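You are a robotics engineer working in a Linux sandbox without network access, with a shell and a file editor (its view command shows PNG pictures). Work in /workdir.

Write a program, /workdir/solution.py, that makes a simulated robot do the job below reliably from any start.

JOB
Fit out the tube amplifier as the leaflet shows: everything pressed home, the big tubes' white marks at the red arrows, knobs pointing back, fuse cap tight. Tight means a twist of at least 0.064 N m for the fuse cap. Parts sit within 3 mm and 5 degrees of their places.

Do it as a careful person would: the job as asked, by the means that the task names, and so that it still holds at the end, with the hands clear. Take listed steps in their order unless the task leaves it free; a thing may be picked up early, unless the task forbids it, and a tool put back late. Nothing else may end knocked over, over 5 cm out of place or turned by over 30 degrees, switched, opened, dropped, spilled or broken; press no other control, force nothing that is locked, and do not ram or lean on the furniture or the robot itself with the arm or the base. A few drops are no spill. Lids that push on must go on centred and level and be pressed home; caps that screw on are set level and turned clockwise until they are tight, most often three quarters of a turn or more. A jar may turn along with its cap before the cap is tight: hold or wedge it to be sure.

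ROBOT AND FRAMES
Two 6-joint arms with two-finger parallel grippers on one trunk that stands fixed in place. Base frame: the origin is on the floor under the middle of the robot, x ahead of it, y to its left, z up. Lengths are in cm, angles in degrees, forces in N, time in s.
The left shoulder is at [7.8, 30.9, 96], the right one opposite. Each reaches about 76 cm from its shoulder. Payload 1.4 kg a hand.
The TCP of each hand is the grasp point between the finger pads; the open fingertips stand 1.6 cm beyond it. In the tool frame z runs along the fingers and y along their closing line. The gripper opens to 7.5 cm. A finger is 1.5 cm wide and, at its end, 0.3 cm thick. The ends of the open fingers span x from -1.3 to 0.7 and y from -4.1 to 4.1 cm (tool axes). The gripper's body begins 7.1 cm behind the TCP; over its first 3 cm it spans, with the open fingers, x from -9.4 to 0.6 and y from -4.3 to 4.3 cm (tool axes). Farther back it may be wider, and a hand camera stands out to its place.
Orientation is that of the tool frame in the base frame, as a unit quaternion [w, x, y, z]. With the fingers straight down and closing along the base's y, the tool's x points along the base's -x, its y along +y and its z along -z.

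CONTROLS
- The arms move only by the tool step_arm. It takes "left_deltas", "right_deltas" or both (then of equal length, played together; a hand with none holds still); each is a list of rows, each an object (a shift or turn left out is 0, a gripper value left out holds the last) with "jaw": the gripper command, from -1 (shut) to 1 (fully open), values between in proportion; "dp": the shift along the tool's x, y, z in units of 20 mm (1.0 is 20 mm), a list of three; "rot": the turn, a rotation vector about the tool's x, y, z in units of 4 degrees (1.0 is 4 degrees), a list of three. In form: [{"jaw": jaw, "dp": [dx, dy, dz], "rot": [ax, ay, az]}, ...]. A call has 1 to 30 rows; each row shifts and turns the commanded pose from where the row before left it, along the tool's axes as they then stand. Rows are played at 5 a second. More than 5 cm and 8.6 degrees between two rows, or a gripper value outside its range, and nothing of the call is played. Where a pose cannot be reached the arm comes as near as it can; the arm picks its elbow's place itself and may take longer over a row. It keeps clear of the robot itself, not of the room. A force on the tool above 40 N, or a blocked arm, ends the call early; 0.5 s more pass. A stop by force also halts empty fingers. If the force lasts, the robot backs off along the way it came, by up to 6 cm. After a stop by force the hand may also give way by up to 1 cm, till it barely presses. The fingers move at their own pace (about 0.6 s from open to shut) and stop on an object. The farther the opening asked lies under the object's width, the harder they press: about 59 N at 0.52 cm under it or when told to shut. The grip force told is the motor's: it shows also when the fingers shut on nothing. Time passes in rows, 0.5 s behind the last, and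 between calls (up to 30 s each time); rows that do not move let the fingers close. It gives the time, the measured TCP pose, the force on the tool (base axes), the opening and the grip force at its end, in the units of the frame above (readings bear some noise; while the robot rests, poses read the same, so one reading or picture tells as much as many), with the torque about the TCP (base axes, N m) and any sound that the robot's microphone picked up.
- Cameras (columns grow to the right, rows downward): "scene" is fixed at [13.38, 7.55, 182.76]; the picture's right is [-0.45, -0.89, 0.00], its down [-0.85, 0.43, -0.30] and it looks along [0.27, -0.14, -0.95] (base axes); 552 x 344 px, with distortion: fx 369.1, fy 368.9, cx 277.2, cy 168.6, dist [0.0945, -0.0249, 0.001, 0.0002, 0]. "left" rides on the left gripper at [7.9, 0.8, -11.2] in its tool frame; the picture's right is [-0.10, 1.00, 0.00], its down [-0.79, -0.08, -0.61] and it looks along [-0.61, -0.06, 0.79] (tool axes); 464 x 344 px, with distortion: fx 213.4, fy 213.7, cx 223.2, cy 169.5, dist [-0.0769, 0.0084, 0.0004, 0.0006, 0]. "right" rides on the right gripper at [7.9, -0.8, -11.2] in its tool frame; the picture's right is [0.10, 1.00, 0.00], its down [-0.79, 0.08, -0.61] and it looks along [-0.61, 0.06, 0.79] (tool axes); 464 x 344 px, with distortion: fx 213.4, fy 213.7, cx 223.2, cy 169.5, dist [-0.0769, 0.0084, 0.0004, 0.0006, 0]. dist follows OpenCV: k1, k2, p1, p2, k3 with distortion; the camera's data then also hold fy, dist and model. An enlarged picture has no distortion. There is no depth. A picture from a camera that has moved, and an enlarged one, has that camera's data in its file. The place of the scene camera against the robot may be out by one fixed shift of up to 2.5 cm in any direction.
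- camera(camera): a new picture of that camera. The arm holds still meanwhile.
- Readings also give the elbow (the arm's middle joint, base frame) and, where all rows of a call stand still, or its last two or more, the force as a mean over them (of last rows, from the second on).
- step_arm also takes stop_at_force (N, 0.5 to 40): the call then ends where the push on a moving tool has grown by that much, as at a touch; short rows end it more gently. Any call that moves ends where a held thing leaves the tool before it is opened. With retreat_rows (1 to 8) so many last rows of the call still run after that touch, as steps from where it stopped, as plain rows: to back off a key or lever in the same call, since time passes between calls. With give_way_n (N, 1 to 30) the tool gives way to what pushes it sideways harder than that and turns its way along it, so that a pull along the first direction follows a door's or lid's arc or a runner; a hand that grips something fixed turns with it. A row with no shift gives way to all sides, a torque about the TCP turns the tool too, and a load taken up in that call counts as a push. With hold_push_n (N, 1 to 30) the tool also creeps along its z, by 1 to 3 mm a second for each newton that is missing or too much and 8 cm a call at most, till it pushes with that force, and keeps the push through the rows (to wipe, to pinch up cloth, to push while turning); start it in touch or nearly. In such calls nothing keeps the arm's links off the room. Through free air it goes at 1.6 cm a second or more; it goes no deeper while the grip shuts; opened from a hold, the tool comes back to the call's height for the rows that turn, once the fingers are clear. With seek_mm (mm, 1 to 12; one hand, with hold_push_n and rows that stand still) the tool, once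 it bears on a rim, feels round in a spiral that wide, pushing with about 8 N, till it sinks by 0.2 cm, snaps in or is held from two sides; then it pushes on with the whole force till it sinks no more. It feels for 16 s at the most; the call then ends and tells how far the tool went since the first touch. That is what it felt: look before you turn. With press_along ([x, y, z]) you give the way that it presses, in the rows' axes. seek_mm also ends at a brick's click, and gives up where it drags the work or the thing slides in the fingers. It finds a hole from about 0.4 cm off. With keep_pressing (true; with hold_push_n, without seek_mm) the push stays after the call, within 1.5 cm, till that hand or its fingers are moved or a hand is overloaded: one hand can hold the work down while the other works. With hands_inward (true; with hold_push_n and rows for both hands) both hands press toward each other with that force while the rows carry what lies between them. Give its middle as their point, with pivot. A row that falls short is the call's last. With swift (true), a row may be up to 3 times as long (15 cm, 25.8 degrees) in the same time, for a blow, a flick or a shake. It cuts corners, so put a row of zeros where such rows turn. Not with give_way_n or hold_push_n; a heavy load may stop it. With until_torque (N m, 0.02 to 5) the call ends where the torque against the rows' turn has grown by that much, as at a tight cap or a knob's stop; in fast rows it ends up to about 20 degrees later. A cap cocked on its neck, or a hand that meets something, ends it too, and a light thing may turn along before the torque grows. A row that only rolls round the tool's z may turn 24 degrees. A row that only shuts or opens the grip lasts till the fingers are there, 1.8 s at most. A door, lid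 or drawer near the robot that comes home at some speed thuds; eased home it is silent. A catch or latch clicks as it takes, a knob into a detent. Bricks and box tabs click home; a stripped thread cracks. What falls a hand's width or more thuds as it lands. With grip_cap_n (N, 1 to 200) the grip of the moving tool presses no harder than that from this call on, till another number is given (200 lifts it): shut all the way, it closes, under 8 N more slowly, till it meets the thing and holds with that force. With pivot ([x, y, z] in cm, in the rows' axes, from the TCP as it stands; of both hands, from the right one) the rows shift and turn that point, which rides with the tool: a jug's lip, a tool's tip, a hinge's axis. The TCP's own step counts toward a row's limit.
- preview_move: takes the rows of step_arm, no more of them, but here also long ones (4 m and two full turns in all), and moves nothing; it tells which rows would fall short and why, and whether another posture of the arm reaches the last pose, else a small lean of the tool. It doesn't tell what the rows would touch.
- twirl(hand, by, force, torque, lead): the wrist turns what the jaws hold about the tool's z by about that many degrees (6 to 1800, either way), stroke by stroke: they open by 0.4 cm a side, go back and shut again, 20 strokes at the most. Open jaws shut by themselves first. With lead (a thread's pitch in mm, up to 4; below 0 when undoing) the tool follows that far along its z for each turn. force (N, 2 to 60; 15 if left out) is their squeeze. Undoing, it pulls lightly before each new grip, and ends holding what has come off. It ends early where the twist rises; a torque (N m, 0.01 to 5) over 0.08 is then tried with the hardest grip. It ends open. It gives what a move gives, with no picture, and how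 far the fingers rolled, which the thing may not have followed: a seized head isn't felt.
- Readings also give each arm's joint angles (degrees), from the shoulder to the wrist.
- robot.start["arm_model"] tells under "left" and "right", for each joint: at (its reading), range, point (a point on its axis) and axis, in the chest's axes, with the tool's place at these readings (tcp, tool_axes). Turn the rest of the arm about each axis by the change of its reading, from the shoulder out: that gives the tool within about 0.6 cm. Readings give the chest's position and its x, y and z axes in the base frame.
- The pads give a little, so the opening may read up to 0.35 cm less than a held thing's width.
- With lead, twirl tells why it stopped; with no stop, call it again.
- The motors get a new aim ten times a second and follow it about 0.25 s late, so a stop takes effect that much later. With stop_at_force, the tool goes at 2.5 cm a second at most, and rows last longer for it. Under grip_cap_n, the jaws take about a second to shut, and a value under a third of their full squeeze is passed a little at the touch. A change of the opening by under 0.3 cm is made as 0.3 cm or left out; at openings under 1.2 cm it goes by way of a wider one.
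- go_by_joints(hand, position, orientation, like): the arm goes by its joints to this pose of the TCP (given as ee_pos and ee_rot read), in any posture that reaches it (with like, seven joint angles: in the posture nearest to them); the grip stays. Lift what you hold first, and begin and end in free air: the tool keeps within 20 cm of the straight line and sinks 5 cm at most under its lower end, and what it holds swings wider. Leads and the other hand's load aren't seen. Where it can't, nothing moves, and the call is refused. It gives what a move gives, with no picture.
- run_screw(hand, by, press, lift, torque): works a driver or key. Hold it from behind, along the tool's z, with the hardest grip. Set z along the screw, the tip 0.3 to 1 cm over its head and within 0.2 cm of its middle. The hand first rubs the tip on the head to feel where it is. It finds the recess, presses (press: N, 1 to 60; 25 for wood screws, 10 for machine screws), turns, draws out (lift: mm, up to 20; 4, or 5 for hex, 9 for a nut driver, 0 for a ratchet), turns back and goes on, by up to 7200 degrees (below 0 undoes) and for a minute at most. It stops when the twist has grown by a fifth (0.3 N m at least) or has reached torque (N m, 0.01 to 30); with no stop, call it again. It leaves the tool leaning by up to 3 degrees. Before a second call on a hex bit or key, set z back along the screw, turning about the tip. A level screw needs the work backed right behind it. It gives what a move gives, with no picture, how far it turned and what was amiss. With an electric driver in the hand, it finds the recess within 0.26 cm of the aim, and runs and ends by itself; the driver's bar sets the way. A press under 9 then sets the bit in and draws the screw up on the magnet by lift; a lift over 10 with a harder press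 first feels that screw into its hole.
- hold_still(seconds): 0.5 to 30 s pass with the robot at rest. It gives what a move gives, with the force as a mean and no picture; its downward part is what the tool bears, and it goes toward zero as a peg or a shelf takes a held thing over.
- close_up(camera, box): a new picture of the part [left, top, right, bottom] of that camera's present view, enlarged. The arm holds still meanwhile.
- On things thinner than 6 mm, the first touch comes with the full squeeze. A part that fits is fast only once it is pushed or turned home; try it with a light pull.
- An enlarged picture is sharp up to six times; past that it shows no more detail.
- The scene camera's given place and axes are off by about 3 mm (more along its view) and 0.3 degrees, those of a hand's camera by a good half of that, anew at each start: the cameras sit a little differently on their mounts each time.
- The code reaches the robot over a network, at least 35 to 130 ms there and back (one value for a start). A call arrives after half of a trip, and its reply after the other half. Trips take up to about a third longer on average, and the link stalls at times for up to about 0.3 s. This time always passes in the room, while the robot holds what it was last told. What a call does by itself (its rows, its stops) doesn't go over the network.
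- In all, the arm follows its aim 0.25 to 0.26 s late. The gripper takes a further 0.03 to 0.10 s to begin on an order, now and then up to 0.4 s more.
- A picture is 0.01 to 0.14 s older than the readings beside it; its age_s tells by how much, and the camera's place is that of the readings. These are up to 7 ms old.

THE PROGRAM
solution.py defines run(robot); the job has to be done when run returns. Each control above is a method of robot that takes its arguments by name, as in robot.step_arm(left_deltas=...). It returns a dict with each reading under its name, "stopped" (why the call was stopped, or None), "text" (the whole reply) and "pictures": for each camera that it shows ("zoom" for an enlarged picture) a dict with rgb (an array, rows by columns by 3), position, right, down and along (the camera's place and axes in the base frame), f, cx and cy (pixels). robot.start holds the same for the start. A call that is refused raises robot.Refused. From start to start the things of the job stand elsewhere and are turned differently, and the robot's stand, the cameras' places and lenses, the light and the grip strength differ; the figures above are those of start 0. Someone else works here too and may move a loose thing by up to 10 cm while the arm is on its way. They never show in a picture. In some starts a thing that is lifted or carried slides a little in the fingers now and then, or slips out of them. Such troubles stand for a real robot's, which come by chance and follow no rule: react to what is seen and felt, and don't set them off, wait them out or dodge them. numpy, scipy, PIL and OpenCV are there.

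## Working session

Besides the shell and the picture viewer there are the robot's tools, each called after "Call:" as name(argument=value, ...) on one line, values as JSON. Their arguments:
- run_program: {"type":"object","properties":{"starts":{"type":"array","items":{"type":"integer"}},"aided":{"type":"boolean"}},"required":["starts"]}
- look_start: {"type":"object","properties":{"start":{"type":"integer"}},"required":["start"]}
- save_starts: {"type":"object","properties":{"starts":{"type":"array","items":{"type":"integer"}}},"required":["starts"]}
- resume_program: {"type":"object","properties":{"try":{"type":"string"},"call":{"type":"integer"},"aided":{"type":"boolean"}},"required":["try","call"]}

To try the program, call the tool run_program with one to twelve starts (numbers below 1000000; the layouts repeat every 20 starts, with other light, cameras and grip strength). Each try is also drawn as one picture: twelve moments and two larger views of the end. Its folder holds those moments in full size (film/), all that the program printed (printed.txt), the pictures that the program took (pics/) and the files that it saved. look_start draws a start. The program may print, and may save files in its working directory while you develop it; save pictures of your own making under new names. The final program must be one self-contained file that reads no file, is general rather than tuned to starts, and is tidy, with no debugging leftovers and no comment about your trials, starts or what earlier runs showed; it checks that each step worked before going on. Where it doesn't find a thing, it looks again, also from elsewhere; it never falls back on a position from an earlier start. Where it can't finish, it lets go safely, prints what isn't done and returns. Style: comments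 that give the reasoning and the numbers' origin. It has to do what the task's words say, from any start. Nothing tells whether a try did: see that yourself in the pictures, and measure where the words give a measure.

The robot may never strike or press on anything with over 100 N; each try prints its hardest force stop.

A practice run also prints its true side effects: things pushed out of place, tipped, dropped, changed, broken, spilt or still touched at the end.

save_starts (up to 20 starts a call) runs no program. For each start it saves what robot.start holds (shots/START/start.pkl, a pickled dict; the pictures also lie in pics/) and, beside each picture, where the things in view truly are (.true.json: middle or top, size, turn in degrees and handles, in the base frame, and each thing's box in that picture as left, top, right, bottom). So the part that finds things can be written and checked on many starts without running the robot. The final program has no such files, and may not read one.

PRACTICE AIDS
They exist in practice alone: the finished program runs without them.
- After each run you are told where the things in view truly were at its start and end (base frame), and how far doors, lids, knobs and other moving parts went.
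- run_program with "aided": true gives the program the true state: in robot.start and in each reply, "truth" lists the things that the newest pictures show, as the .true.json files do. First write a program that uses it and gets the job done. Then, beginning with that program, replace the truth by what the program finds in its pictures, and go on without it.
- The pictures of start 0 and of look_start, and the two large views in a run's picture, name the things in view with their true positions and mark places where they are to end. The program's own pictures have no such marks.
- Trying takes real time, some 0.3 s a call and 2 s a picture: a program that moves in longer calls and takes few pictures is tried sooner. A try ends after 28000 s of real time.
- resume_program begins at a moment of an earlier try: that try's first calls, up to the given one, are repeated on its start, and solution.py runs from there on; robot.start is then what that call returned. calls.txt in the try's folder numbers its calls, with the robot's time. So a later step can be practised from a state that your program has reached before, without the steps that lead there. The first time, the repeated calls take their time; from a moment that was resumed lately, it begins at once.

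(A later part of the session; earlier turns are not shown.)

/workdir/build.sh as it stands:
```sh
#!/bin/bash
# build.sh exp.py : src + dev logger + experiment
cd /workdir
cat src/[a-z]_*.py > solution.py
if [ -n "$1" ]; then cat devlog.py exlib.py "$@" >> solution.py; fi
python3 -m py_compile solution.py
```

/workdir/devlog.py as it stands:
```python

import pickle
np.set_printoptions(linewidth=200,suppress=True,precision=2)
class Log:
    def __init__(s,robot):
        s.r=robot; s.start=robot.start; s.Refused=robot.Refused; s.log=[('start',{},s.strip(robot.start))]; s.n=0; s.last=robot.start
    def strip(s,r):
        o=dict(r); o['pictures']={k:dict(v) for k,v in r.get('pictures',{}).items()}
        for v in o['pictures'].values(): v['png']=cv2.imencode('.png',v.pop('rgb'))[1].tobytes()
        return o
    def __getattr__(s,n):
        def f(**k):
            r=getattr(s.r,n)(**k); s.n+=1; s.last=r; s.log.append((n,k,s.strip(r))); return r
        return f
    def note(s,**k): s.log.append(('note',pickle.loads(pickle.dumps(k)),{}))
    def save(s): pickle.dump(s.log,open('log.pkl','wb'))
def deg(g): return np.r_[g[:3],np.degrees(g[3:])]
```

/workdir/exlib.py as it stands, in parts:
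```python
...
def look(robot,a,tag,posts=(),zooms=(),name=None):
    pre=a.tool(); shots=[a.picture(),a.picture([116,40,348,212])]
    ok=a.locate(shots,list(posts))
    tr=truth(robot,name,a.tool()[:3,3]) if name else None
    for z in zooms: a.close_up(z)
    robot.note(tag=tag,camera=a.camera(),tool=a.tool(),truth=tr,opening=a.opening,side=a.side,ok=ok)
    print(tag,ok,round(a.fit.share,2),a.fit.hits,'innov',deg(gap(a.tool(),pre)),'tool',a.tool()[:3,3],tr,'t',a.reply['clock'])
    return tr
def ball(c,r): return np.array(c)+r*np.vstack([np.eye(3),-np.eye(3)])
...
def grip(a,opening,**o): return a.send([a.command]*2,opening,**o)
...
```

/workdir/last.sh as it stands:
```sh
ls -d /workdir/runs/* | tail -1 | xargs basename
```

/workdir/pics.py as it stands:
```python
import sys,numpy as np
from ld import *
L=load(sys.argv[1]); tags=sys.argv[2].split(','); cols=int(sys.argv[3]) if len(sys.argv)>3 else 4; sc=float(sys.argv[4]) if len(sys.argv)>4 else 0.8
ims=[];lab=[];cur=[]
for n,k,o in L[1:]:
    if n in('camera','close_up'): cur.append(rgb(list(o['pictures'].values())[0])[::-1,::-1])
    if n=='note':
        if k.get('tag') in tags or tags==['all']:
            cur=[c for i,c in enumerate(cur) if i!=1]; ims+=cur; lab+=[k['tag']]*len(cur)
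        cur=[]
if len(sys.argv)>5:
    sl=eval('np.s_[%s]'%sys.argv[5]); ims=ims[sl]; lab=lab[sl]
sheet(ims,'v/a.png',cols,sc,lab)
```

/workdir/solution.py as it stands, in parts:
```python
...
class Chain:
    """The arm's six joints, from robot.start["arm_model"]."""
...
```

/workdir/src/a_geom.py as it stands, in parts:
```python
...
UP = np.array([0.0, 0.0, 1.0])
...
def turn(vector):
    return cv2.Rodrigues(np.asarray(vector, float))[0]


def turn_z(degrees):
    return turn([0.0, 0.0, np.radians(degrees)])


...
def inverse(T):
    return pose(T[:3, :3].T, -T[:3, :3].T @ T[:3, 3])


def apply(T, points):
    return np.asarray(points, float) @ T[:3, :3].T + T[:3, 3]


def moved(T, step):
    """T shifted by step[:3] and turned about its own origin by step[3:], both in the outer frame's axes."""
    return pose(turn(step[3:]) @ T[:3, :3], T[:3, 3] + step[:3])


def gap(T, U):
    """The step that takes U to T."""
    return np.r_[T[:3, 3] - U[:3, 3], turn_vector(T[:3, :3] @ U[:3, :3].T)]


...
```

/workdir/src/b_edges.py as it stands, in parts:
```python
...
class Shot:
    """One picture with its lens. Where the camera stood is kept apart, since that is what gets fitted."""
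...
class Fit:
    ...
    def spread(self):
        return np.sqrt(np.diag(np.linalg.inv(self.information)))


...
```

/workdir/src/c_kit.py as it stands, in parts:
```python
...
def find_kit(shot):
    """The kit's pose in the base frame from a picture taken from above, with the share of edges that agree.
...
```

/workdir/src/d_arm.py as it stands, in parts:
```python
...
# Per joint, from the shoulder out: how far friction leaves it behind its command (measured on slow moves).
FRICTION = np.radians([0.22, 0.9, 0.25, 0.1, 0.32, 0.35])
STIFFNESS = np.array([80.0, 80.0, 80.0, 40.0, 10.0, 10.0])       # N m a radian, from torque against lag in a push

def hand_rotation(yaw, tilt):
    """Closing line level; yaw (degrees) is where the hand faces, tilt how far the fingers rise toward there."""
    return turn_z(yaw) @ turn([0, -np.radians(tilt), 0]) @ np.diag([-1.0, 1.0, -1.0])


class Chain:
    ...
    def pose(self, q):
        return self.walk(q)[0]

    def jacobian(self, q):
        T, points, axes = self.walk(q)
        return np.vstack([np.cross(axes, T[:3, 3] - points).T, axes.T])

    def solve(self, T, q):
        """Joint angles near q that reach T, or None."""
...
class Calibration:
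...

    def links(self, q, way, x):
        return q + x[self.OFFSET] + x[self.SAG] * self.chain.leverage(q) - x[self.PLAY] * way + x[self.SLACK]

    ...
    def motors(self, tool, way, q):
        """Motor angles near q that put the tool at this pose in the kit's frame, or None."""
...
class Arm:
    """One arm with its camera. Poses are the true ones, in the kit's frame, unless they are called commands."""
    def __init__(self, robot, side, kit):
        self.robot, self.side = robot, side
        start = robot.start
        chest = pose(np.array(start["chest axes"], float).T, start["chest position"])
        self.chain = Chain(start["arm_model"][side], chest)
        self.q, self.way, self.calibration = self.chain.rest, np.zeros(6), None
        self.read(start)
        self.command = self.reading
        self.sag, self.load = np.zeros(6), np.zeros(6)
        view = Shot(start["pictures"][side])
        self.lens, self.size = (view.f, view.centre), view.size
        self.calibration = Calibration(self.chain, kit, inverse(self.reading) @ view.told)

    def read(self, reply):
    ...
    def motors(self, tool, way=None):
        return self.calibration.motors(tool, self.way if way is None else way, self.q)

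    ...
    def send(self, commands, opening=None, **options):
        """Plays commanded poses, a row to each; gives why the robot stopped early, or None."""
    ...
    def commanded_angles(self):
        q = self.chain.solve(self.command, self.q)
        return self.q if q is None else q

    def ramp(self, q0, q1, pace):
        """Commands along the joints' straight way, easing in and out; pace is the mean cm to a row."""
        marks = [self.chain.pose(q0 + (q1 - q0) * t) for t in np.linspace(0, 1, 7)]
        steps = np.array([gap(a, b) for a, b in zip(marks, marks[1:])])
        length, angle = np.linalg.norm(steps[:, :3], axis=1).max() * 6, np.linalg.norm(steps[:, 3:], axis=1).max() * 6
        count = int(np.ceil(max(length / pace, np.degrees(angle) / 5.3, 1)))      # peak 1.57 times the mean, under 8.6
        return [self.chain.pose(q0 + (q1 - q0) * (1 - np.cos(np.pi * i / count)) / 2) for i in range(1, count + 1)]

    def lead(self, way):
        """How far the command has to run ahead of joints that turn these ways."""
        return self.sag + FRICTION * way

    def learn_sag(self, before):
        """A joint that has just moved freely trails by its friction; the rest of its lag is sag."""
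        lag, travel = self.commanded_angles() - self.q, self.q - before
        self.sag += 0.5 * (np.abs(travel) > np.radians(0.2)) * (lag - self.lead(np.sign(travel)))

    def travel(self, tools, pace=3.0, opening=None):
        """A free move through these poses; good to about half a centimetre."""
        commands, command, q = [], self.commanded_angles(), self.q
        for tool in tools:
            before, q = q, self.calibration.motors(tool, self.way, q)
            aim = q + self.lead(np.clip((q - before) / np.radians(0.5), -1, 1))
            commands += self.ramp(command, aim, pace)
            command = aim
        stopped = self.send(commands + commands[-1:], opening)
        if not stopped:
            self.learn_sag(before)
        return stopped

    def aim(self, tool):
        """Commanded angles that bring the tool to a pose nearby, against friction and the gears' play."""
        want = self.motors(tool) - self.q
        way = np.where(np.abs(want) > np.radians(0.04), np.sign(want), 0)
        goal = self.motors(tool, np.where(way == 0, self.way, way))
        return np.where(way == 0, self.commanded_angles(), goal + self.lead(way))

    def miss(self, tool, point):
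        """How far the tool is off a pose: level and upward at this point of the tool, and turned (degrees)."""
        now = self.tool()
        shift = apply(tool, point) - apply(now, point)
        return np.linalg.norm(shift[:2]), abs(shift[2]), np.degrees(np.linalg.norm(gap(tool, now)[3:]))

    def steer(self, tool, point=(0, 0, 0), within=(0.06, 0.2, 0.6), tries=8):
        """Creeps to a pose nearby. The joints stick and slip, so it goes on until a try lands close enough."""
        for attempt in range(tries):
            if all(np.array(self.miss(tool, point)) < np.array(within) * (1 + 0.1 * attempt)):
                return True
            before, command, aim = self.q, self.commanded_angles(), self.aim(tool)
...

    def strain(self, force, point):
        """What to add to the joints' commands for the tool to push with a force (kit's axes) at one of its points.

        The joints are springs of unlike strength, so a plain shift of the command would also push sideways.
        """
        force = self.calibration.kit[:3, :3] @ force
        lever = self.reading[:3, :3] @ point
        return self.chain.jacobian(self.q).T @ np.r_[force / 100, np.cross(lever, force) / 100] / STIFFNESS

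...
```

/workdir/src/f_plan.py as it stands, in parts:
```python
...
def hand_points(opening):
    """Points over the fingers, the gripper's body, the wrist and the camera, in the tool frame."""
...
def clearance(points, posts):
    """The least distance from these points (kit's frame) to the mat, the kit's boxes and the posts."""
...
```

View /workdir/v/a.png

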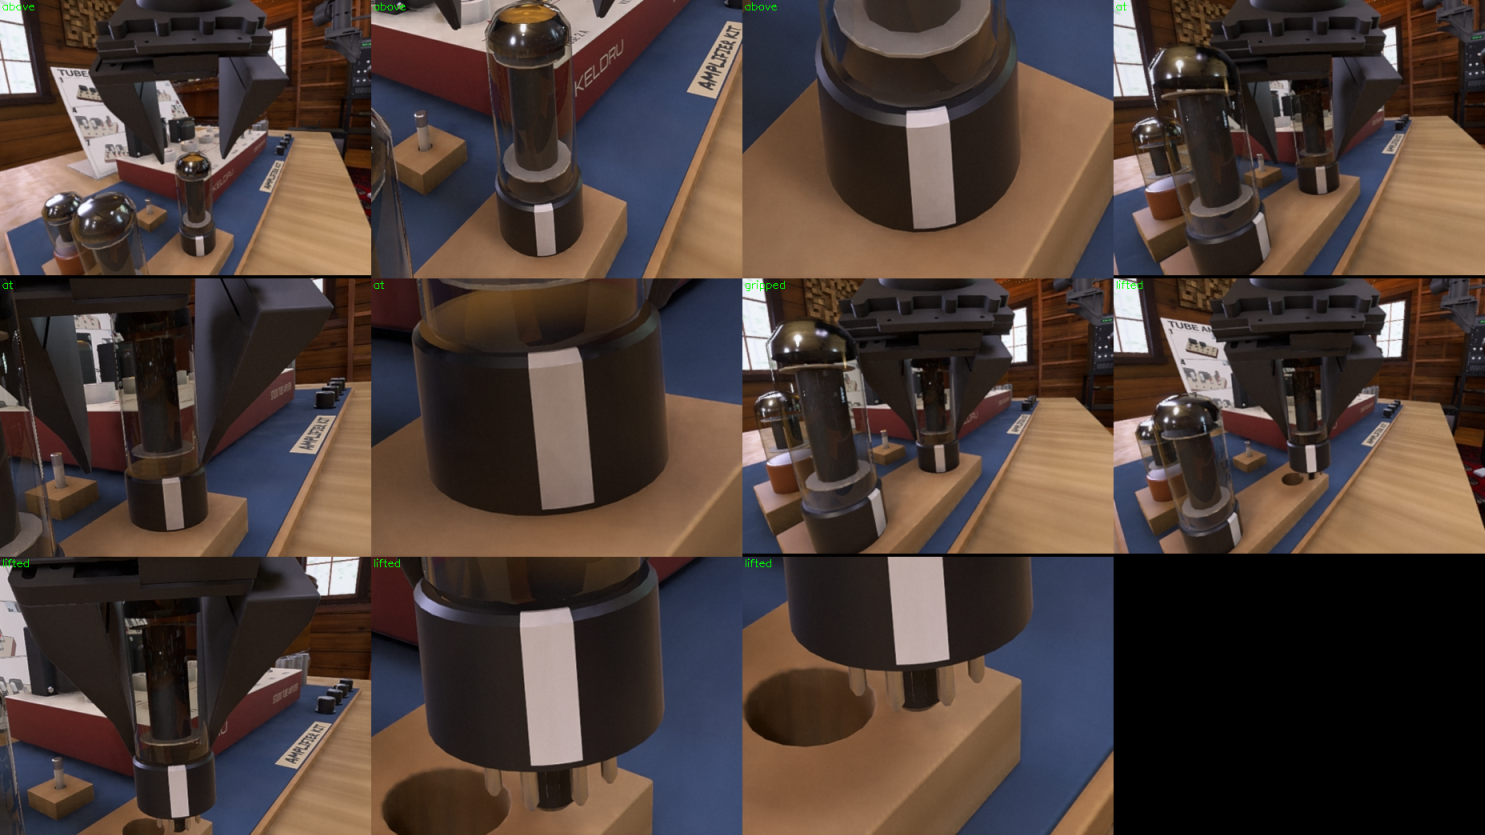

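```bash
cd /workdir && python3 - <<'E'
s=open('src/d_arm.py').read()
s=s.replace('''FRICTION = np.radians([0.22, 0.9, 0.25, 0.1, 0.32, 0.35])
''','''FRICTION = np.radians([0.2, 0.6, 0.35, 0.1, 0.25, 0.2])
JERK = np.radians([0.05, 0.1, 0.22, 0.13, 0.08, 0.08])             # how far a small step lands off, by stick and slip
''')
s=s.replace("self.sag, self.load = np.zeros(6), np.zeros(6)","self.lag = np.array([-FRICTION, FRICTION])      # behind the command, turning backward and forward")
a=s.index('    def lead(self'); b=s.index('    def strain')
s=s[:a]+'''    def lead(self, way):
        """How far the command has to run ahead of joints that turn these ways."""
        return self.lag.mean(0) + way * (self.lag[1] - self.lag[0]) / 2

    def learn_lag(self, way):
        lag = np.clip(self.commanded_angles() - self.q, -1.5 * FRICTION - 0.008, 1.5 * FRICTION + 0.008)
        self.lag += 0.5 * np.array([way < 0, way > 0]) * (lag - self.lag)

    def travel(self, tools, pace=3.0, opening=None):
        """A free move by the joints' straight way from pose to pose; good to about half a centimetre."""
        commands, command, q = [], self.commanded_angles(), self.q
        for tool in tools:
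            before, q = q, self.calibration.motors(tool, self.way, q)
            way = np.clip((q - before) / np.radians(0.5), -1, 1)
            commands += self.ramp(command, q + self.lead(way), pace)
            command = q + self.lead(way)
        stopped = self.send(commands + commands[-1:], opening)
        if not stopped:
            self.learn_lag(np.trunc(way))
        return stopped

    def glide(self, tool, pace=1.0, opening=None):
        """Like travel, but along a straight line, with the friction made up for from the first row on."""
        start, commands, q = self.tool(), [], self.q
        step = gap(tool, start)
        count = int(max(np.linalg.norm(step[:3]) / pace, np.degrees(np.linalg.norm(step[3:])) / 5)) + 2
        way = np.zeros(6)
        for i in range(1, count + 1):
            before, q = q, self.calibration.motors(moved(start, step * (1 - np.cos(np.pi * i / count)) / 2), self.way, q)
            way = np.clip(way + (q - before) / np.radians(0.15), -1, 1)
            command = self.commanded_angles() - self.q if i == 1 else command
            command = command + np.abs(way) * (self.lead(np.sign(way)) - command)
            commands.append(self.chain.pose(q + command + self.calibration.play() * np.abs(way) * (np.sign(way) - self.way)))
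        return self.send(commands + commands[-1:], opening)

    def miss(self, tool, point):
        """The step from where the tool is to a pose, taken at one of the tool's points."""
        now = self.tool()
        return np.r_[apply(tool, point) - apply(now, point), gap(tool, now)[3:]]

    def steer(self, tool, point=(0, 0, 0), spread=(0.05, 0.2, 0.5), tries=8):
        """Creeps to a pose nearby, to within about spread: level, upward (cm) and turned (degrees).

        The joints stick and slip, so each try moves only those whose gain outweighs their own jerk.
        """
        weight = 1 / np.array([spread[0], spread[0], spread[1], *np.radians([spread[2]] * 3)])
        for attempt in range(tries + 1):
            miss = self.miss(tool, point) * weight
            if np.linalg.norm(miss) < 1.3 + 0.1 * attempt:
                return True
            if attempt == tries:
                return False
            J = self.chain.jacobian(self.q)
            J[:3] += np.cross(J[3:].T, self.reading[:3, :3] @ point).T
            J = np.kron(np.eye(2), self.calibration.kit[:3, :3].T) @ J * weight[:, None]
            options = []
            for bits in range(1, 64):
                used = (bits >> np.arange(6)) % 2 == 1
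                A, want = J[:, used], np.zeros(6)
                want[used] = np.linalg.solve(A.T @ A + np.eye(used.sum()) / np.radians(1.5) ** 2, A.T @ miss)
                jerk = JERK * used * np.where(want * self.way < 0, 1.7, 1)
                options.append((np.sum((miss - J @ want) ** 2) + np.sum((J * jerk) ** 2), want.tolist()))
            want = np.array(min(options)[1])
            way, command = np.sign(want), self.commanded_angles()
            aim = np.where(way == 0, command, self.q + want + self.calibration.play() * (way - self.way) + self.lead(way))
            if self.send([self.chain.pose(command + (aim - command) * t) for t in (0.6, 0.9, 1)]):
                return False
            self.learn_lag(way)

'''+s[b:]
s=s.replace('''    def links(self, q, way, x):''','''    def play(self):
        return self.x[self.PLAY]

    def links(self, q, way, x):''')
open('src/d_arm.py','w').write(s)
E
cat >> src/f_plan.py <<'E'


def lifted(T, height):
    return pose(T[:3, :3], T[:3, 3] + height * UP)


def ease(arm, tool):
    """How freely the arm stands at a pose: degrees to the nearest joint limit (stretched counts as one), or -1."""
    q = arm.calibration.motors(tool, np.zeros(6), arm.chain.rest)
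    return -1.0 if q is None else arm.chain.room(q)


def route(arm, goal, posts, load=()):
    """Poses that take the hand, with the points of its load, up, across and down to goal; None if there are none."""
    start = arm.tool()
    body = np.vstack([hand_points(arm.opening), np.reshape(load, (-1, 3))])
    ends = min(2.0, clearance(apply(start, body), posts), clearance(apply(goal, body), posts))

    def raised(T, height):
        """A pose over T; where the arm is too short for that, the fingers point farther forward."""
        for lean in (0, 7, 14, 21):
            via = lifted(T, max(0, height - T[2, 3])) @ pose(turn([0, -np.radians(lean), 0]))
            if ease(arm, via) > 12:
                return via
        return T

    def free(a, b):
        qa, qb = (arm.calibration.motors(T, np.zeros(6), arm.chain.rest) for T in (a, b))
        count = int(np.linalg.norm(a[:3, 3] - b[:3, 3]) / 1.5 + np.degrees(np.abs(qa - qb).max()) / 8) + 2
        return min(clearance(apply(arm.calibration.tool(qa + (qb - qa) * t, np.zeros(6)), body), posts)
                   for t in np.linspace(0, 1, count))

    heights = sorted(((a, b) for a in range(0, 25, 4) for b in range(0, 25, 4)), key=sum)
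    tried, best = set(), (-np.inf, None)
    for a, b in heights:
        key = (max(a, start[2, 3]), max(b, goal[2, 3]))
        if key in tried:
            continue
        tried.add(key)
        over_start, over_goal = raised(start, a), raised(goal, b)
        room = free(over_start, over_goal)
        if room > best[0] and min(free(start, over_start), free(over_goal, goal)) > ends - 0.4:
            best = room, [over_start] * (a > start[2, 3]) + [over_goal] * (b > goal[2, 3]) + [goal]
            if room > 2.0:
                break
    return best[1] if best[0] > 0.8 else None
E
cat >> exlib.py <<'E'
def plan(a,p0,p1,turnby,op0,op1,posts0,posts1,tilts=(30,35,40,45)):
    H0,H1=hand_points(op0),hand_points(op1); out=[]
    for tilt in tilts:
        for yaw in range(-100,101,10):
            G=pose(hand_rotation(yaw,tilt),p0); P=pose(hand_rotation(yaw+turnby,tilt),p1)
            e=min(ease(a,lifted(P,3)),ease(a,P))
            if e<15: continue
            e=min(e,ease(a,G),ease(a,lifted(G,7)))
            if e<15: continue
            c=min(clearance(apply(G,H0),posts0),clearance(apply(P,H1),posts1))
            out.append((min(c,1.2)+min(e,50)/100-abs(tilt-35)/200,c,e,yaw,tilt))
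    print('plan',np.array(max(out))); return max(out)[3:]
def press(robot,a,T,point,forces,tag=''):
    q=a.motors(T); base=q+a.lead(np.sign(q-a.q)*(abs(q-a.q)>0.003))
    for f in forces:
        aim=base+a.strain(np.array([0,0,-f]),point); c=a.commanded_angles()
        st=a.send([a.chain.pose(c+(aim-c)*t) for t in(0.33,0.66,1,1)])
        print('  press',f,st,'tip',deg(-a.miss(T,point)),'F',a.force,'M',a.moment,a.opening,[ (k,v) for k,v in a.reply.items() if 'sound' in k or 'hear' in k])
        if st: print(a.reply['text']); break
def relax(a):
    c=a.commanded_angles(); aim=a.q+a.lead(0)
    a.send([a.chain.pose(c+(aim-c)*t) for t in(0.25,0.5,0.75,1,1)])
def steer(a,T,point=(0,0,0),**k):
    n=a.robot.n; ok=a.steer(T,np.array(point,float),**k); print('  steer',ok,a.robot.n-n,deg(a.miss(T,point)))
PARTS=dict(o1=('output tube',(-12.5,22.5),-4.86,10.2,1.65),o2=('output tube',(-12.5,30),-4.86,10.2,1.65),r=('rectifier tube',(-5,30),-4.86,8,1.65),
  f=('cartridge fuse',(-4.5,21.5),-5.06,3.2,.3),c=('fuse cap',(2,24),-5.06,2.4,1.05),
  **{'d%d'%i:('driver tube',(1.5,y),-4.56,5.4,1.0) for i,y in enumerate((-21.5,-26.7,-31.9))},
  **{'s%d'%i:('tube shield',(-6,y),-5.06,6,1.3) for i,y in enumerate((-21.1,-26.7,-32.3))},
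  **{'k%d'%i:('pointer knob',(-14.3,y),-5.06,2,1.25) for i,y in enumerate((-12.8,-18.6,-24.4,-30.2))})
def others(key): return [(*p[1],p[4],p[2],p[2]+p[3]) for k,p in PARTS.items() if k!=key]
def transfer(robot,a,key,gz,turnby,to,top,seat,forces,off=(0,0),end=None,**kw):
    name,xy,foot,length,radius=PARTS[key]; width=2*radius; posts=others(key); own=[(*xy,radius,foot,foot+length)]; print('=====',key)
    y0,tilt=plan(a,(*xy,gz),(*to,seat+gz-foot),turnby,width+1.2,width+0.6,posts,posts,**kw)
    G=pose(hand_rotation(y0,tilt),(*xy,gz)); mid=(*xy,foot+length/2)
    up=max(4,foot+length-gz+2.5) if length<7 else 7
    a.travel(route(a,lifted(G,up),posts+own),opening=width+1.2); look(robot,a,'above',posts+own,zooms=[ball(mid,length/2+.3),ball((*xy,foot+2),radius+.3)],name=name)
    steer(a,lifted(G,up),spread=(.1,.5,1)); a.glide(G); print('  glide',deg(a.miss(G,np.zeros(3)))); steer(a,G,spread=(.08,.12,.7)); look(robot,a,'at',posts+own,zooms=[ball(mid,length/2+.3)],name=name); steer(a,G,spread=(.08,.12,.7))
    grip(a,0); print('grip',a.opening,a.reply[a.side+'_gripper_force'],a.force); tr=look(robot,a,'gripped',posts+own,name=name)
    tip=apply(inverse(a.tool()),tr['c']-UP*length/2 if tr else (*xy,foot)); axis=a.tool()[:3,:3].T@UP; print('tip',tip)
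    a.glide(lifted(a.tool(),3),pace=0.6); print('lift',a.opening,a.force)
    def held(tag):
        T=a.tool(); c=apply(T,tip); tr=look(robot,a,tag,posts+[(*c[:2],radius,c[2],c[2]+length)],zooms=[ball(apply(T,tip+axis*length/2),length/2+.3),ball(apply(T,tip+axis*1.5),radius+.3),ball(apply(T,tip),1.8)],name=name)
        if tr: print('   in hand: centre off',tr['c']-apply(a.tool(),tip+axis*length/2))
        return tr
    held('lifted')
    R=turn_z(turnby)@hand_rotation(y0,tilt); R=turn(np.cross(R@axis,UP))@R
    P=pose(R); P[:3,3]=np.array([*to,top])+[*off,0]-R@tip
    load=[tip+axis*h+R.T@[radius*np.cos(t),radius*np.sin(t),0] for h in np.linspace(0,length,5) for t in np.arange(8)*np.pi/4]
    a.travel(route(a,lifted(P,2.5),posts,load)); tr=held('over')
    if tr: tip=apply(inverse(a.tool()),tr['c'])-axis*length/2; P[:3,3]=np.array([*to,top])+[*off,0]-R@tip
    a.glide(lifted(P,0.4),pace=0.5); print('  glide',deg(a.miss(lifted(P,.4),tip))); steer(a,lifted(P,0.35),tip,spread=(.05,.12,.5)); held('hover'); steer(a,lifted(P,0.35),tip,spread=(.05,.12,.5))
    S=lifted(P,seat-top)
    a.glide(S,pace=0.3); print('  glide',deg(-a.miss(S,tip)),a.force); press(robot,a,S,tip,forces[:2]); held('pressed0')
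    press(robot,a,S,tip,forces[2:]); held('pressed'); relax(a); print('relaxed',a.force,deg(-a.miss(S,tip)))
    if end: end(a,tip,axis,held)
    grip(a,width+0.6); held('released'); a.glide(lifted(a.tool(),up),pace=1.5); look(robot,a,'done',posts,zooms=[ball((*to,top+1),2)],name=name)
    PARTS[key]=(name,to,seat,length,radius)
E
cat > e3.py <<'E'
def run(robot):
    robot=Log(robot)
    try:
        kit,_=find_kit(Shot(robot.start['pictures']['scene']))
        F=[3,6,9,12,15,18,21,24,27]
        a=Arm(robot,'left',kit); home=a.tool()
        a.travel([pose(hand_rotation(-20,15),(-12,20,18))]); look(robot,a,'first')
        transfer(robot,a,'o2',-0.3,-20,(0,0),1.48,0.05,F)
        a.travel(route(a,home,others('')))
        a=Arm(robot,'right',kit)
        a.travel([pose(hand_rotation(10,15),(-10,-15,18))]); look(robot,a,'first')
        transfer(robot,a,'d0',-1.0,0,(6,-12.5),0.82,0.1,F)
    finally: robot.save()
E
./build.sh e3.py
```

```text
(no output)
```

Call:
run_program(starts=[0], aided=true)

```text
start 0: the program crashed; ended at 4 s after 3 calls; force stops 0; side effects: none; picture: runs/010_start0/film.png
truly, at the start (base frame, cm): rectifier tube middle [53.0, 30.0, 79.6], turned -55.0 degrees; output tube middle [45.5, 22.5, 80.7], turned -140.0 degrees; output tube middle [45.5, 30.0, 80.7], turned -70.0 degrees; driver tube middle [59.5, -21.5, 78.6], turned -90.0 degrees; driver tube middle [59.5, -26.7, 78.6], turned -90.0 degrees; driver tube middle [59.5, -31.9, 78.6], turned -90.0 degrees; tube shield middle [52.0, -21.1, 78.4], turned -90.0 degrees; tube shield middle [52.0, -26.7, 78.4], turned -90.0 degrees; tube shield middle [52.0, -32.3, 78.4], turned -90.0 degrees; fuse cap middle [60.0, 24.0, 76.6], turned -90.0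 degrees; pointer knob middle [43.7, -12.8, 76.4], turned -65.0 degrees; pointer knob middle [43.7, -18.6, 76.4], turned -130.0 degrees; pointer knob middle [43.7, -24.4, 76.4], turned -25.0 degrees; pointer knob middle [43.7, -30.2, 76.4], turned -105.0 degrees
truly, at the end (base frame, cm): cartridge fuse middle [53.5, 21.5, 77.0], turned -90.0 degrees; rectifier tube middle [53.0, 30.0, 79.6], turned -55.0 degrees; output tube middle [45.5, 22.5, 80.7], turned -140.0 degrees; output tube middle [45.5, 30.0, 80.7], turned -70.0 degrees; driver tube middle [59.5, -21.5, 78.6], turned -90.0 degrees; driver tube middle [59.5, -26.7, 78.6], turned -90.0 degrees; driver tube middle [59.5, -31.9, 78.6], turned -90.0 degrees; tube shield middle [52.0, -21.1, 78.4], turned -90.0 degrees; tube shield middle [52.0, -26.7, 78.4], turned -90.0 degrees; tube shield middle [52.0, -32.3, 78.4], turned -90.0 degrees; fuse cap middle [60.0, 24.0, 76.6], turned -90.0 degrees; pointer knob middle [43.7, -12.8, 76.4], turned -65.0 degrees; pointer knob middle [43.7, -18.6, 76.4], turned -130.0 degrees; pointer knob middle [43.7, -24.4, 76.4], turned -25.0 degrees; pointer knob middle [43.7, -30.2, 76.4], turned -105.0 degrees; amplifier chassis middle [58.0, 0.0, 81.2], turned -90.0 degrees
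first True 0.9 839 innov [ 1.45 -0.99  0.96  0.13 -3.14 -1.83] tool [-10.75  19.15  18.79] None t 4.0
===== o2
plan [  1.64   1.29  46.34 -30.    40.  ]
Traceback (most recent call last):
  File "solution.py", line 950, in run
    transfer(robot,a,'o2',-0.3,-20,(0,0),1.48,0.05,F)
    ~~~~~~~~^^^^^^^^^^^^^^^^^^^^^^^^^^^^^^^^^^^^^^^^^
  File "solution.py", line 921, in transfer
    a.travel(route(a,lifted(G,up),posts+own),opening=width+1.2); look(robot,a,'above',posts+own,zooms=[ball(mid,length/2+.3),ball((*xy,foot+2),radius+.3)],name=name)
             ~~~~~^^^^^^^^^^^^^^^^^^^^^^^^^^
  File "solution.py", line 834, in route
    best = room, [over_start] * (a > start[2, 3]) + [over_goal] * (b > goal[2, 3]) + [goal]
                 ~~~~~~~~~~~~~^~~~~~~~~~~~~~~~~~~
TypeError: can't multiply sequence by non-int of type 'numpy.bool'
```

```bash
cd /workdir && python3 - <<'E'
s=open('src/f_plan.py').read()
s=s.replace("[over_start] * (a > start[2, 3]) + [over_goal] * (b > goal[2, 3]) + [goal]","[via for via, end in ((over_start, start), (over_goal, goal)) if via[2, 3] > end[2, 3]] + [goal]")
open('src/f_plan.py','w').write(s)
E
cat > mock.py <<'E'
"""kinematic dry run of solution.py (blank pictures)"""
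import pickle,sys,os,time,numpy as np
g={}; exec(compile(open('/workdir/solution.py').read(),'solution.py','exec'),g); globals().update(g)
os.makedirs('/tmp/mock',exist_ok=True); os.chdir('/tmp/mock')
class R:
    class Refused(Exception): pass
    def __init__(s):
        s.start=pickle.load(open('/workdir/shots/0/start.pkl','rb')); s.r={k:v for k,v in s.start.items() if k not in('pictures','arm_model')}; s.r['stopped']=None
        chest=pose(np.array(s.start["chest axes"],float).T,s.start["chest position"]); s.ch={k:Chain(s.start['arm_model'][k],chest) for k in('left','right')}
        s.q={k:c.rest for k,c in s.ch.items()}; s.C={k:c.pose(c.rest) for k,c in s.ch.items()}
    def step_arm(s,**k):
        for side in s.ch:
            if side+'_deltas' not in k: continue
            assert 1<=len(k[side+'_deltas'])<=30
            for r in k[side+'_deltas']:
                assert np.linalg.norm(r['dp'])<=2.5 and np.linalg.norm(r['rot'])<=2.15
                s.C[side]=s.C[side]@pose(turn(np.radians(r['rot'])*4),np.array(r['dp'])*2); s.r['clock']+=.2
                q=s.ch[side].solve(s.C[side],s.q[side])
                if q is None: print('MOCK out of reach')
                else: s.q[side]=q
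                if 'jaw' in r: s.r[side+'_gripper_width']=max(2.0,(r['jaw']+1)*3.75)
            T=s.ch[side].pose(s.q[side]); x,y,z,w=Rotation.from_matrix(T[:3,:3]).as_quat(); s.r[side+'_ee_rot']=[w,x,y,z]; s.r[side+'_ee_pos']=list(T[:3,3])
            a=np.zeros(7); a[s.ch[side].joints]=np.degrees(s.q[side]); s.r[side+'_joint angles']=list(a)
        s.r['clock']+=.5
        return dict(s.r,pictures={})
    def camera(s,camera): return dict(pictures={camera:dict(s.start['pictures'][camera],rgb=s.start['pictures'][camera]['rgb']*(camera=='scene'))})
    def close_up(s,camera,box): return dict(pictures={'zoom':s.camera(camera)['pictures'][camera]})
    def __getattr__(s,n): return lambda **k: dict(s.r,pictures={})
t=time.time(); run(R()); print('mock time',time.time()-t)
E
./build.sh e3.py; python3 mock.py 2>&1 | cut -c1-150 | grep -v press | tail -40
```

```text
at False 0.0 0 innov [ 0.  0.  0. -0. -0.  0.] tool [-12.49  29.99  -0.36] None t 11.399999999999995
  steer True 0 [-0.01  0.01  0.06 -0.13  0.17 -0.14]
grip 2.0 0.2 [0.2 0.  1.3]
gripped False 0.0 0 innov [ 0.  0.  0. -0. -0.  0.] tool [-12.49  29.99  -0.36] None t 12.299999999999994
tip [ 2.91 -0.01  3.43]
lift 2.0 [0.2 0.  1.3]
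lifted False 0.0 0 innov [ 0.  0.  0. -0. -0.  0.] tool [-12.35  29.99   2.91] None t 14.399999999999988
over False 0.0 0 innov [ 0.  0.  0.  0. -0.  0.] tool [-0.03 -0.07  8.47] None t 17.899999999999977
  glide [ 0.11 -0.07  0.22 -0.15 -0.22  0.11]
  steer True 1 [-0.05  0.02  0.09  0.05  0.12  0.11]
hover False 0.0 0 innov [ 0.  0.  0.  0. -0. -0.] tool [ 0.04 -0.02  6.24] None t 20.89999999999997
  steer True 0 [-0.05  0.02  0.09  0.05  0.12  0.11]
  glide [-0.12  0.11 -0.23  0.17  0.25  0.07] [0.2 0.  1.3]
relaxed [0.2 0.  1.3] [ -6.87   4.01 -12.93   8.68  14.9   -0.06]
released False 0.0 0 innov [ 0.  0.  0.  0. -0.  0.] tool [-5.71  3.33 -8.59] None t 37.09999999999999
done False 0.0 0 innov [ 0.  0.  0.  0. -0.  0.] tool [-5.61  3.28 -1.25] None t 39.00000000000001
first False 0.0 0 innov [0. 0. 0. 0. 0. 0.] tool [ -9.84 -14.93  17.7 ] None t 49.000000000000135
===== d0
plan [ 1.63  1.18 56.79  0.   45.  ]
above False 0.0 0 innov [ 0.  0.  0.  0. -0. -0.] tool [  1.23 -21.27   2.85] None t 51.50000000000016
  steer True 2 [ 0.03 -0.03  0.2  -0.56 -0.01 -0.3 ]
  glide [ 0.13 -0.02  0.17  0.25 -0.22 -0.14]
  steer True 1 [-0.02  0.02  0.07  0.25  0.22  0.2 ]
at False 0.0 0 innov [ 0.  0.  0.  0.  0. -0.] tool [  1.52 -21.52  -1.07] None t 56.70000000000021
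  steer True 0 [-0.02  0.02  0.07  0.25  0.22  0.2 ]
grip 2.0 0.0 [ 0.5  1.1 -0.7]
gripped False 0.0 0 innov [ 0.  0.  0.  0.  0. -0.] tool [  1.52 -21.52  -1.07] None t 57.600000000000215
tip [2.49 0.04 2.44]
lift 2.0 [ 0.5  1.1 -0.7]
lifted False 0.0 0 innov [0. 0. 0. 0. 0. 0.] tool [  1.67 -21.49   2.31] None t 59.70000000000024
over False 0.0 0 innov [ 0.  0.  0.  0. -0. -0.] tool [  6.03 -12.41   6.84] None t 61.80000000000026
  glide [ 0.1   0.03  0.16  0.09 -0.21 -0.08]
  steer True 1 [-0.01 -0.01  0.05  0.01  0.05 -0.08]
hover False 0.0 0 innov [ 0.  0.  0. -0. -0. -0.] tool [  6.03 -12.51   4.61] None t 64.80000000000028
  steer True 0 [-0.01 -0.01  0.05  0.01  0.05 -0.08]
  glide [-0.1  -0.04 -0.16 -0.07  0.2  -0.  ] [ 0.5  1.1 -0.7]
relaxed [ 0.5  1.1 -0.7] [ -8.01  -1.78 -13.12  -3.41  17.55   1.26]
released False 0.0 0 innov [ 0.  0.  0. -0. -0.  0.] tool [ -0.94 -14.08  -9.7 ] None t 80.60000000000042
done False 0.0 0 innov [ 0.  0.  0. -0. -0.  0.] tool [ -0.79 -14.04  -5.05] None t 82.10000000000043
mock time 9.875254392623901
```

Call:
run_program(starts=[0], aided=true)

```text
start 0: the program ran to its end; ended at 124 s after 157 calls; force stops 0; side effects: none; picture: runs/011_start0/film.png
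truly, at the start (base frame, cm): rectifier tube middle [53.0, 30.0, 79.6], turned -55.0 degrees; output tube middle [45.5, 22.5, 80.7], turned -140.0 degrees; output tube middle [45.5, 30.0, 80.7], turned -70.0 degrees; driver tube middle [59.5, -21.5, 78.6], turned -90.0 degrees; driver tube middle [59.5, -26.7, 78.6], turned -90.0 degrees; driver tube middle [59.5, -31.9, 78.6], turned -90.0 degrees; tube shield middle [52.0, -21.1, 78.4], turned -90.0 degrees; tube shield middle [52.0, -26.7, 78.4], turned -90.0 degrees; tube shield middle [52.0, -32.3, 78.4], turned -90.0 degrees; fuse cap middle [60.0, 24.0, 76.6], turned -90.0 degrees; pointer knob middle [43.7, -12.8, 76.4], turned -65.0 degrees; pointer knob middle [43.7, -18.6, 76.4], turned -130.0 degrees; pointer knob middle [43.7, -24.4, 76.4], turned -25.0 degrees; pointer knob middle [43.7, -30.2, 76.4], turned -105.0 degrees
truly, at the end (base frame, cm): rectifier tube middle [53.0, 30.0, 79.6], turned -55.0 degrees; output tube middle [45.5, 22.5, 80.7], turned -140.0 degrees; output tube middle [58.0, 0.0, 85.6], turned -89.0 degrees; driver tube middle [72.0, -9.3, 75.5], turned 100.0 degrees; driver tube middle [59.5, -26.7, 78.6], turned -90.0 degrees; driver tube middle [59.5, -31.9, 78.6], turned -90.0 degrees; tube shield middle [52.0, -21.1, 78.4], turned -90.0 degrees; tube shield middle [52.0, -26.7, 78.4], turned -90.0 degrees; tube shield middle [52.0, -32.3, 78.4], turned -90.0 degrees; fuse cap middle [60.0, 24.0, 76.6], turned -90.0 degrees; pointer knob middle [43.7, -12.8, 76.4], turned -65.0 degrees; pointer knob middle [43.7, -18.6, 76.4], turned -130.0 degrees; pointer knob middle [43.7, -24.4, 76.4], turned -25.0 degrees; pointer knob middle [43.7, -30.2, 76.4], turned -105.0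 degrees; amplifier chassis middle [58.0, 0.0, 81.2], turned -90.0 degrees; amplifier kit board middle [55.0, 0.0, 75.7], turned -90.0 degrees
.4  3.9] M [-0.05  0.04  0.01] 1.94 []
  press 6 None tip [ 0.45  0.17  0.42  0.5  -1.23  0.16] F [-0.6 -0.4  7.2] M [ 0.01  0.07 -0.01] 1.94 []
pressed0 True 0.84 105 innov [ 0.08  0.06  0.3   0.02 -0.38  0.03] tool [  6.39 -12.16   4.32] {'c': array([  6.4 , -12.2 ,   3.54]), 'yaw': -90.0, 'tilt': 3} t 111.4
   in hand: centre off [-0.08  0.09  0.03]
  press 9 None tip [ 0.73  0.3   0.58  0.72 -1.97  0.12] F [-4.2 -1.4 10.5] M [ 0.02  0.11 -0.02] 1.94 []
  press 12 None tip [ 0.72  0.34  0.45  0.78 -1.94  0.2 ] F [-4.5 -0.9 16. ] M [-0.12  0.22  0.02] 1.94 []
  press 15 None tip [ 0.75  0.33  0.32  0.69 -2.    0.33] F [-6.4 -2.  17.6] M [-0.08  0.2  -0.07] 1.94 []
  press 18 None tip [ 0.78  0.3   0.22  0.65 -2.1   0.27] F [-6.7 -1.8 22.6] M [-0.19  0.31 -0.02] 1.94 []
  press 21 stopped in row 4 (right hand): the arm was blocked; the commanded pose is now the measured one tip [ 1.27  0.24  0.87  0.55 -3.53  0.08] F [-0.5 -0.1  1.6] M [-0.05  0.01 -0.03] 1.94 []
clock: 119.2
left_ee_pos: [26.77, 44.48, 99.67]
left_ee_rot: [-0.016, -0.02, 1.0, 0.002]
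left_wrist_force: [0.6, 0.7, -0.4]
left_moment: [0.0, 0.01, 0.01]
left_gripper_width: 3.86
left_gripper_force: 0.0
left_joint angles: [-29.6, 5.5, 0.0, 95.4, 80.6, 91.1, -27.3]
left_elbow: [9.89, 32.21, 122.3]
right_ee_pos: [64.94, -11.74, 85.26]
right_ee_rot: [0.426, -0.008, 0.905, 0.001]
right_wrist_force: [-0.5, -0.1, 1.6]
right_moment: [-0.05, 0.01, -0.03]
right_gripper_width: 1.94
right_gripper_force: 59.3
right_joint angles: [20.4, 51.8, 0.0, 70.9, 8.6, 105.1, 12.5]
right_elbow: [27.31, -22.09, 112.29]
right joints allow a turn about the tool's z of: [100.0, -130.0]
chest position: [0.0, -0.01, 96.0]
chest axes: [[1.0, 0.0, 0.0], [0.0, 1.0, 0.0], [0.0, 0.0, 1.0]]
stops so far: 2
stopped in row 4 (right hand): the arm was blocked; the commanded pose is now the measured one
pressed True 0.87 109 innov [-0.09  0.15 -0.16 -0.1   0.12  0.17] tool [  6.91 -12.     4.32] {'c': array([  7.  , -12.1 ,   3.54]), 'yaw': -90.0, 'tilt': 3} t 119.2
   in hand: centre off [-0.01  0.03  0.03]
relaxed [-1.3 -0.9 -0.1] [ 1.2   0.4   0.75  0.49 -3.43  0.27]
released True 0.84 103 innov [-0.03 -0.   -0.06 -0.04  0.07 -0.01] tool [  6.91 -11.99   4.3 ] {'c': array([ 14.2 , -10.5 ,  -4.96]), 'yaw': 100.0, 'tilt': 90} t 122.1
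   in hand: centre off [ 7.19  1.63 -8.46]
done True 0.94 91 innov [-0.    0.04 -0.04  0.05 -0.02  0.03] tool [  6.67 -11.99   7.76] {'c': array([14.  , -9.3 , -4.96]), 'yaw': 100.0, 'tilt': 90} t 124.0
```

```bash
cd /workdir && cut -c1-230 $(./last.sh)/printed.txt | head -75
```

```text
cut: 011_start0/printed.txt: No such file or directory
```

```bash
cd /workdir && cat > p.sh <<'E'
#!/bin/bash
# p.sh [from] [to] : printed.txt of newest run, without reply dumps
grep -v -E '^(clock|left_|right_|chest|right joints|left joints|stops so far)' /workdir/runs/$(/workdir/last.sh)/printed.txt | cut -c1-${W:-190} | sed -n "${1:-1},${2:-400}p"
E
chmod +x p.sh; ./p.sh 1 68
```

```text
first True 0.9 842 innov [ 1.45 -0.99  0.95  0.13 -3.12 -1.85] tool [-10.71  19.24  18.81] None t 4.1
===== o2
plan [  1.64   1.29  46.31 -30.    40.  ]
above True 0.75 498 innov [-0.16 -0.1   0.01 -0.02 -0.23 -0.02] tool [-12.82  29.52   6.45] {'c': array([-12.5 ,  30.  ,   0.24]), 'yaw': -70.0, 'tilt': 0} t 8.6
  steer True 1 [ 0.07  0.03  0.2  -0.13  0.47 -0.24]
  glide [ 0.04 -0.   -0.02 -0.05 -0.04 -0.26]
  steer True 0 [ 0.04 -0.   -0.02 -0.05 -0.04 -0.26]
at True 0.71 340 innov [-0.04 -0.02 -0.02 -0.09  0.12  0.  ] tool [-12.58  29.98  -0.29] {'c': array([-12.5 ,  30.  ,   0.24]), 'yaw': -70.0, 'tilt': 0} t 12.5
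  steer True 0 [ 0.08  0.02 -0.01  0.05 -0.16 -0.27]
grip 3.16 58.9 [-0.1  0.1  1.6]
gripped True 0.71 366 innov [ 0.    0.03 -0.   -0.02  0.02  0.06] tool [-12.57  30.    -0.32] {'c': array([-12.5 ,  29.9 ,   0.24]), 'yaw': -70.0, 'tilt': 0} t 13.9
tip [ 2.83 -0.04  3.56]
lift 3.16 [-0.8 -0.7 -1.5]
lifted True 0.69 398 innov [ 0.   -0.04 -0.06  0.01  0.02 -0.06] tool [-12.8   30.     2.36] {'c': array([-12.8 ,  29.9 ,   2.94]), 'yaw': -70.0, 'tilt': 0} t 16.2
   in hand: centre off [-0.08 -0.    0.03]
over True 0.97 360 innov [ 0.21  0.15 -0.01  0.77 -0.28 -0.03] tool [0.22 0.57 8.46] {'c': array([0.4 , 0.5 , 9.04]), 'yaw': -90.0, 'tilt': 1} t 20.9
   in hand: centre off [0.15 0.06 0.02]
  glide [ 0.29 -0.03  0.36 -0.45 -0.53  0.02]
  steer False 8 [ 0.09 -0.01 -0.17 -0.45  0.25  0.09]
hover True 0.97 346 innov [ 0.    0.07 -0.08  0.34 -0.12 -0.09] tool [-0.3   0.11  6.44] {'c': array([-0.1 ,  0.  ,  7.04]), 'yaw': -90.0, 'tilt': 1} t 32.8
   in hand: centre off [ 0.02 -0.04  0.02]
  steer True 5 [-0.02  0.03 -0.03 -0.24  0.47 -0.35]
  glide [ 0.01 -0.01  0.1   0.31 -0.26  0.01] [ 0.6 -0.8  2. ]
  press 3 None tip [-0.06 -0.1   0.04  0.06 -0.14 -0.1 ] F [-0.1  0.5  5.7] M [0.11 0.06 0.02] 3.16 []
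  press 6 None tip [-0.09 -0.09 -0.03  0.06 -0.12 -0.1 ] F [0.1 0.8 7.4] M [0.08 0.1  0.02] 3.16 []
pressed0 True 0.93 324 innov [ 0.05  0.08  0.17 -0.02 -0.14  0.08] tool [-0.23  0.05  4.7 ] {'c': array([0.  , 0.  , 5.24]), 'yaw': -90.0, 'tilt': 0} t 44.3
   in hand: centre off [ 0.05  0.01 -0.04]
  press 9 None tip [-0.04  0.05 -0.03  0.18 -0.19  0.06] F [-5.7  2.1 11.1] M [0.1  0.1  0.03] 3.16 []
  press 12 None tip [-0.05  0.09 -0.09  0.31 -0.13  0.25] F [-5.1  3.2 12.7] M [ 0.07  0.1  -0.01] 3.16 []
  press 15 None tip [-0.05  0.14 -0.2   0.25 -0.01  0.25] F [-5.2  3.2 16.9] M [0.11 0.11 0.01] 3.16 []
  press 18 None tip [-0.11  0.19 -0.35  0.38  0.08  0.3 ] F [-5.5  3.2 20.7] M [ 0.11  0.08 -0.03] 3.16 [('heard', 'snap')]
  press 21 None tip [-0.11  0.21 -0.43  0.38  0.06  0.29] F [-7.4  5.  24.3] M [ 0.09  0.04 -0.03] 3.16 []
  press 24 None tip [-0.28  0.25 -1.    0.73  0.64  0.27] F [-9.1  4.4 26.3] M [ 0.06 -0.06 -0.02] 3.16 []
  press 27 stopped in row 1 (left hand): the arm was blocked; the commanded pose is now the measured one tip [-0.05 -0.05 -0.08 -0.17 -0.07  0.11] F [-2.9  0.9  5.5] M [ 0.12 -0.26  0.06] 3.
stopped in row 1 (left hand): the arm was blocked; the commanded pose is now the measured one
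pressed True 0.93 329 innov [-0.    0.05  0.11  0.05 -0.07  0.06] tool [-0.24  0.07  4.6 ] {'c': array([0.  , 0.  , 5.14]), 'yaw': -89.0, 'tilt': 0} t 53.7
   in hand: centre off [ 0.06 -0.01 -0.04]
relaxed [-1.6  0.1  1.1] [-0.04 -0.01  0.11 -0.15 -0.15  0.16]
released True 0.92 313 innov [-0.01  0.01 -0.06  0.07  0.04 -0.04] tool [-0.24  0.08  4.6 ] {'c': array([0.  , 0.  , 5.14]), 'yaw': -89.0, 'tilt': 0} t 56.9
   in hand: centre off [ 0.05 -0.02 -0.04]
done True 0.88 332 innov [-0.01  0.02 -0.04 -0.02  0.05  0.01] tool [-0.2   0.13 10.54] {'c': array([0.  , 0.  , 5.14]), 'yaw': -89.0, 'tilt': 0} t 59.2
first True 0.91 861 innov [ 1.38 -0.9   0.73  1.16  0.27 -1.77] tool [ -8.66 -16.02  18.77] None t 70.3
===== d0
plan [ 1.63  1.18 63.73  0.   45.  ]
above True 0.95 211 innov [0.2  0.12 0.11 0.2  0.07 0.24] tool [  1.67 -20.74   3.75] {'c': array([  1.5 , -21.5 ,  -1.86]), 'yaw': -90.0, 'tilt': 0} t 75.8
  steer True 2 [ 0.04  0.05  0.11  0.51 -0.56  0.32]
  glide [ 0.02  0.12  0.13  0.28 -0.26  0.06]
  steer True 3 [-0.03  0.03  0.14 -0.23  0.08 -0.14]
at True 0.75 94 innov [-0.01  0.16  0.07  0.02  0.07  0.16] tool [  1.52 -21.37  -1.07] {'c': array([  1.5 , -21.5 ,  -1.86]), 'yaw': -90.0, 'tilt': 0} t 84.0
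  steer True 1 [-0.05 -0.05  0.07 -0.17  0.14 -0.13]
grip 1.96 58.5 [0.7 0.5 0.7]
gripped True 0.75 96 innov [ 0.01  0.02 -0.01  0.05  0.02  0.  ] tool [  1.61 -21.42  -1.05] {'c': array([  1.5 , -21.7 ,  -1.86]), 'yaw': -90.0, 'tilt': 2} t 86.7
tip [ 2.57 -0.29  2.4 ]
lift 1.96 [ 1.   1.  -0.7]
lifted True 0.89 162 innov [-0.05 -0.09 -0.15 -0.01  0.1  -0.04] tool [  1.27 -21.57   1.1 ] {'c': array([  1.2 , -21.7 ,   0.34]), 'yaw': -90.0, 'tilt': 2} t 89.0
   in hand: centre off [0.05 0.15 0.05]
over True 0.97 113 innov [ 0.07 -0.04  0.11 -0.06 -0.12 -0.04] tool [  6.14 -12.66   6.85] {'c': array([  6.2 , -12.8 ,   6.04]), 'yaw': -90.0, 'tilt': 2} t 92.0
   in hand: centre off [0.17 0.14 0.  ]
  glide [ 0.13  0.    0.14  0.1  -0.14  0.32]
  steer True 5 [-0.01 -0.03  0.15  0.19  0.37  0.17]
hover True 0.87 113 innov [-0.04 -0.06 -0.16 -0.09  0.14 -0.05] tool [  5.89 -12.37   4.37] {'c': array([  5.9 , -12.5 ,   3.54]), 'yaw': -90.0, 'tilt': 1} t 100.3
   in hand: centre off [-0.05  0.02 -0.02]
  steer True 5 [ 0.07  0.01 -0.04  0.11  0.31  0.34]
  glide [ 0.29  0.13  0.6   0.46 -0.94  0.09] [-0.5  1.3  1.1]
  press 3 None tip [ 0.34  0.13  0.5   0.48 -1.07  0.07] F [-0.8  0.4  3.9] M [-0.05  0.04  0.01] 1.94 []
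  press 6 None tip [ 0.45  0.17  0.42  0.5  -1.23  0.16] F [-0.6 -0.4  7.2] M [ 0.01  0.07 -0.01] 1.94 []
pressed0 True 0.84 105 innov [ 0.08  0.06  0.3   0.02 -0.38  0.03] tool [  6.39 -12.16   4.32] {'c': array([  6.4 , -12.2 ,   3.54]), 'yaw': -90.0, 'tilt': 3} t 111.4
   in hand: centre off [-0.08  0.09  0.03]
```

```bash
cd /workdir && python3 pics.py 011_start0 above,lifted,hover,pressed0 4 0.8 15:31
```

```text
(no output)
```

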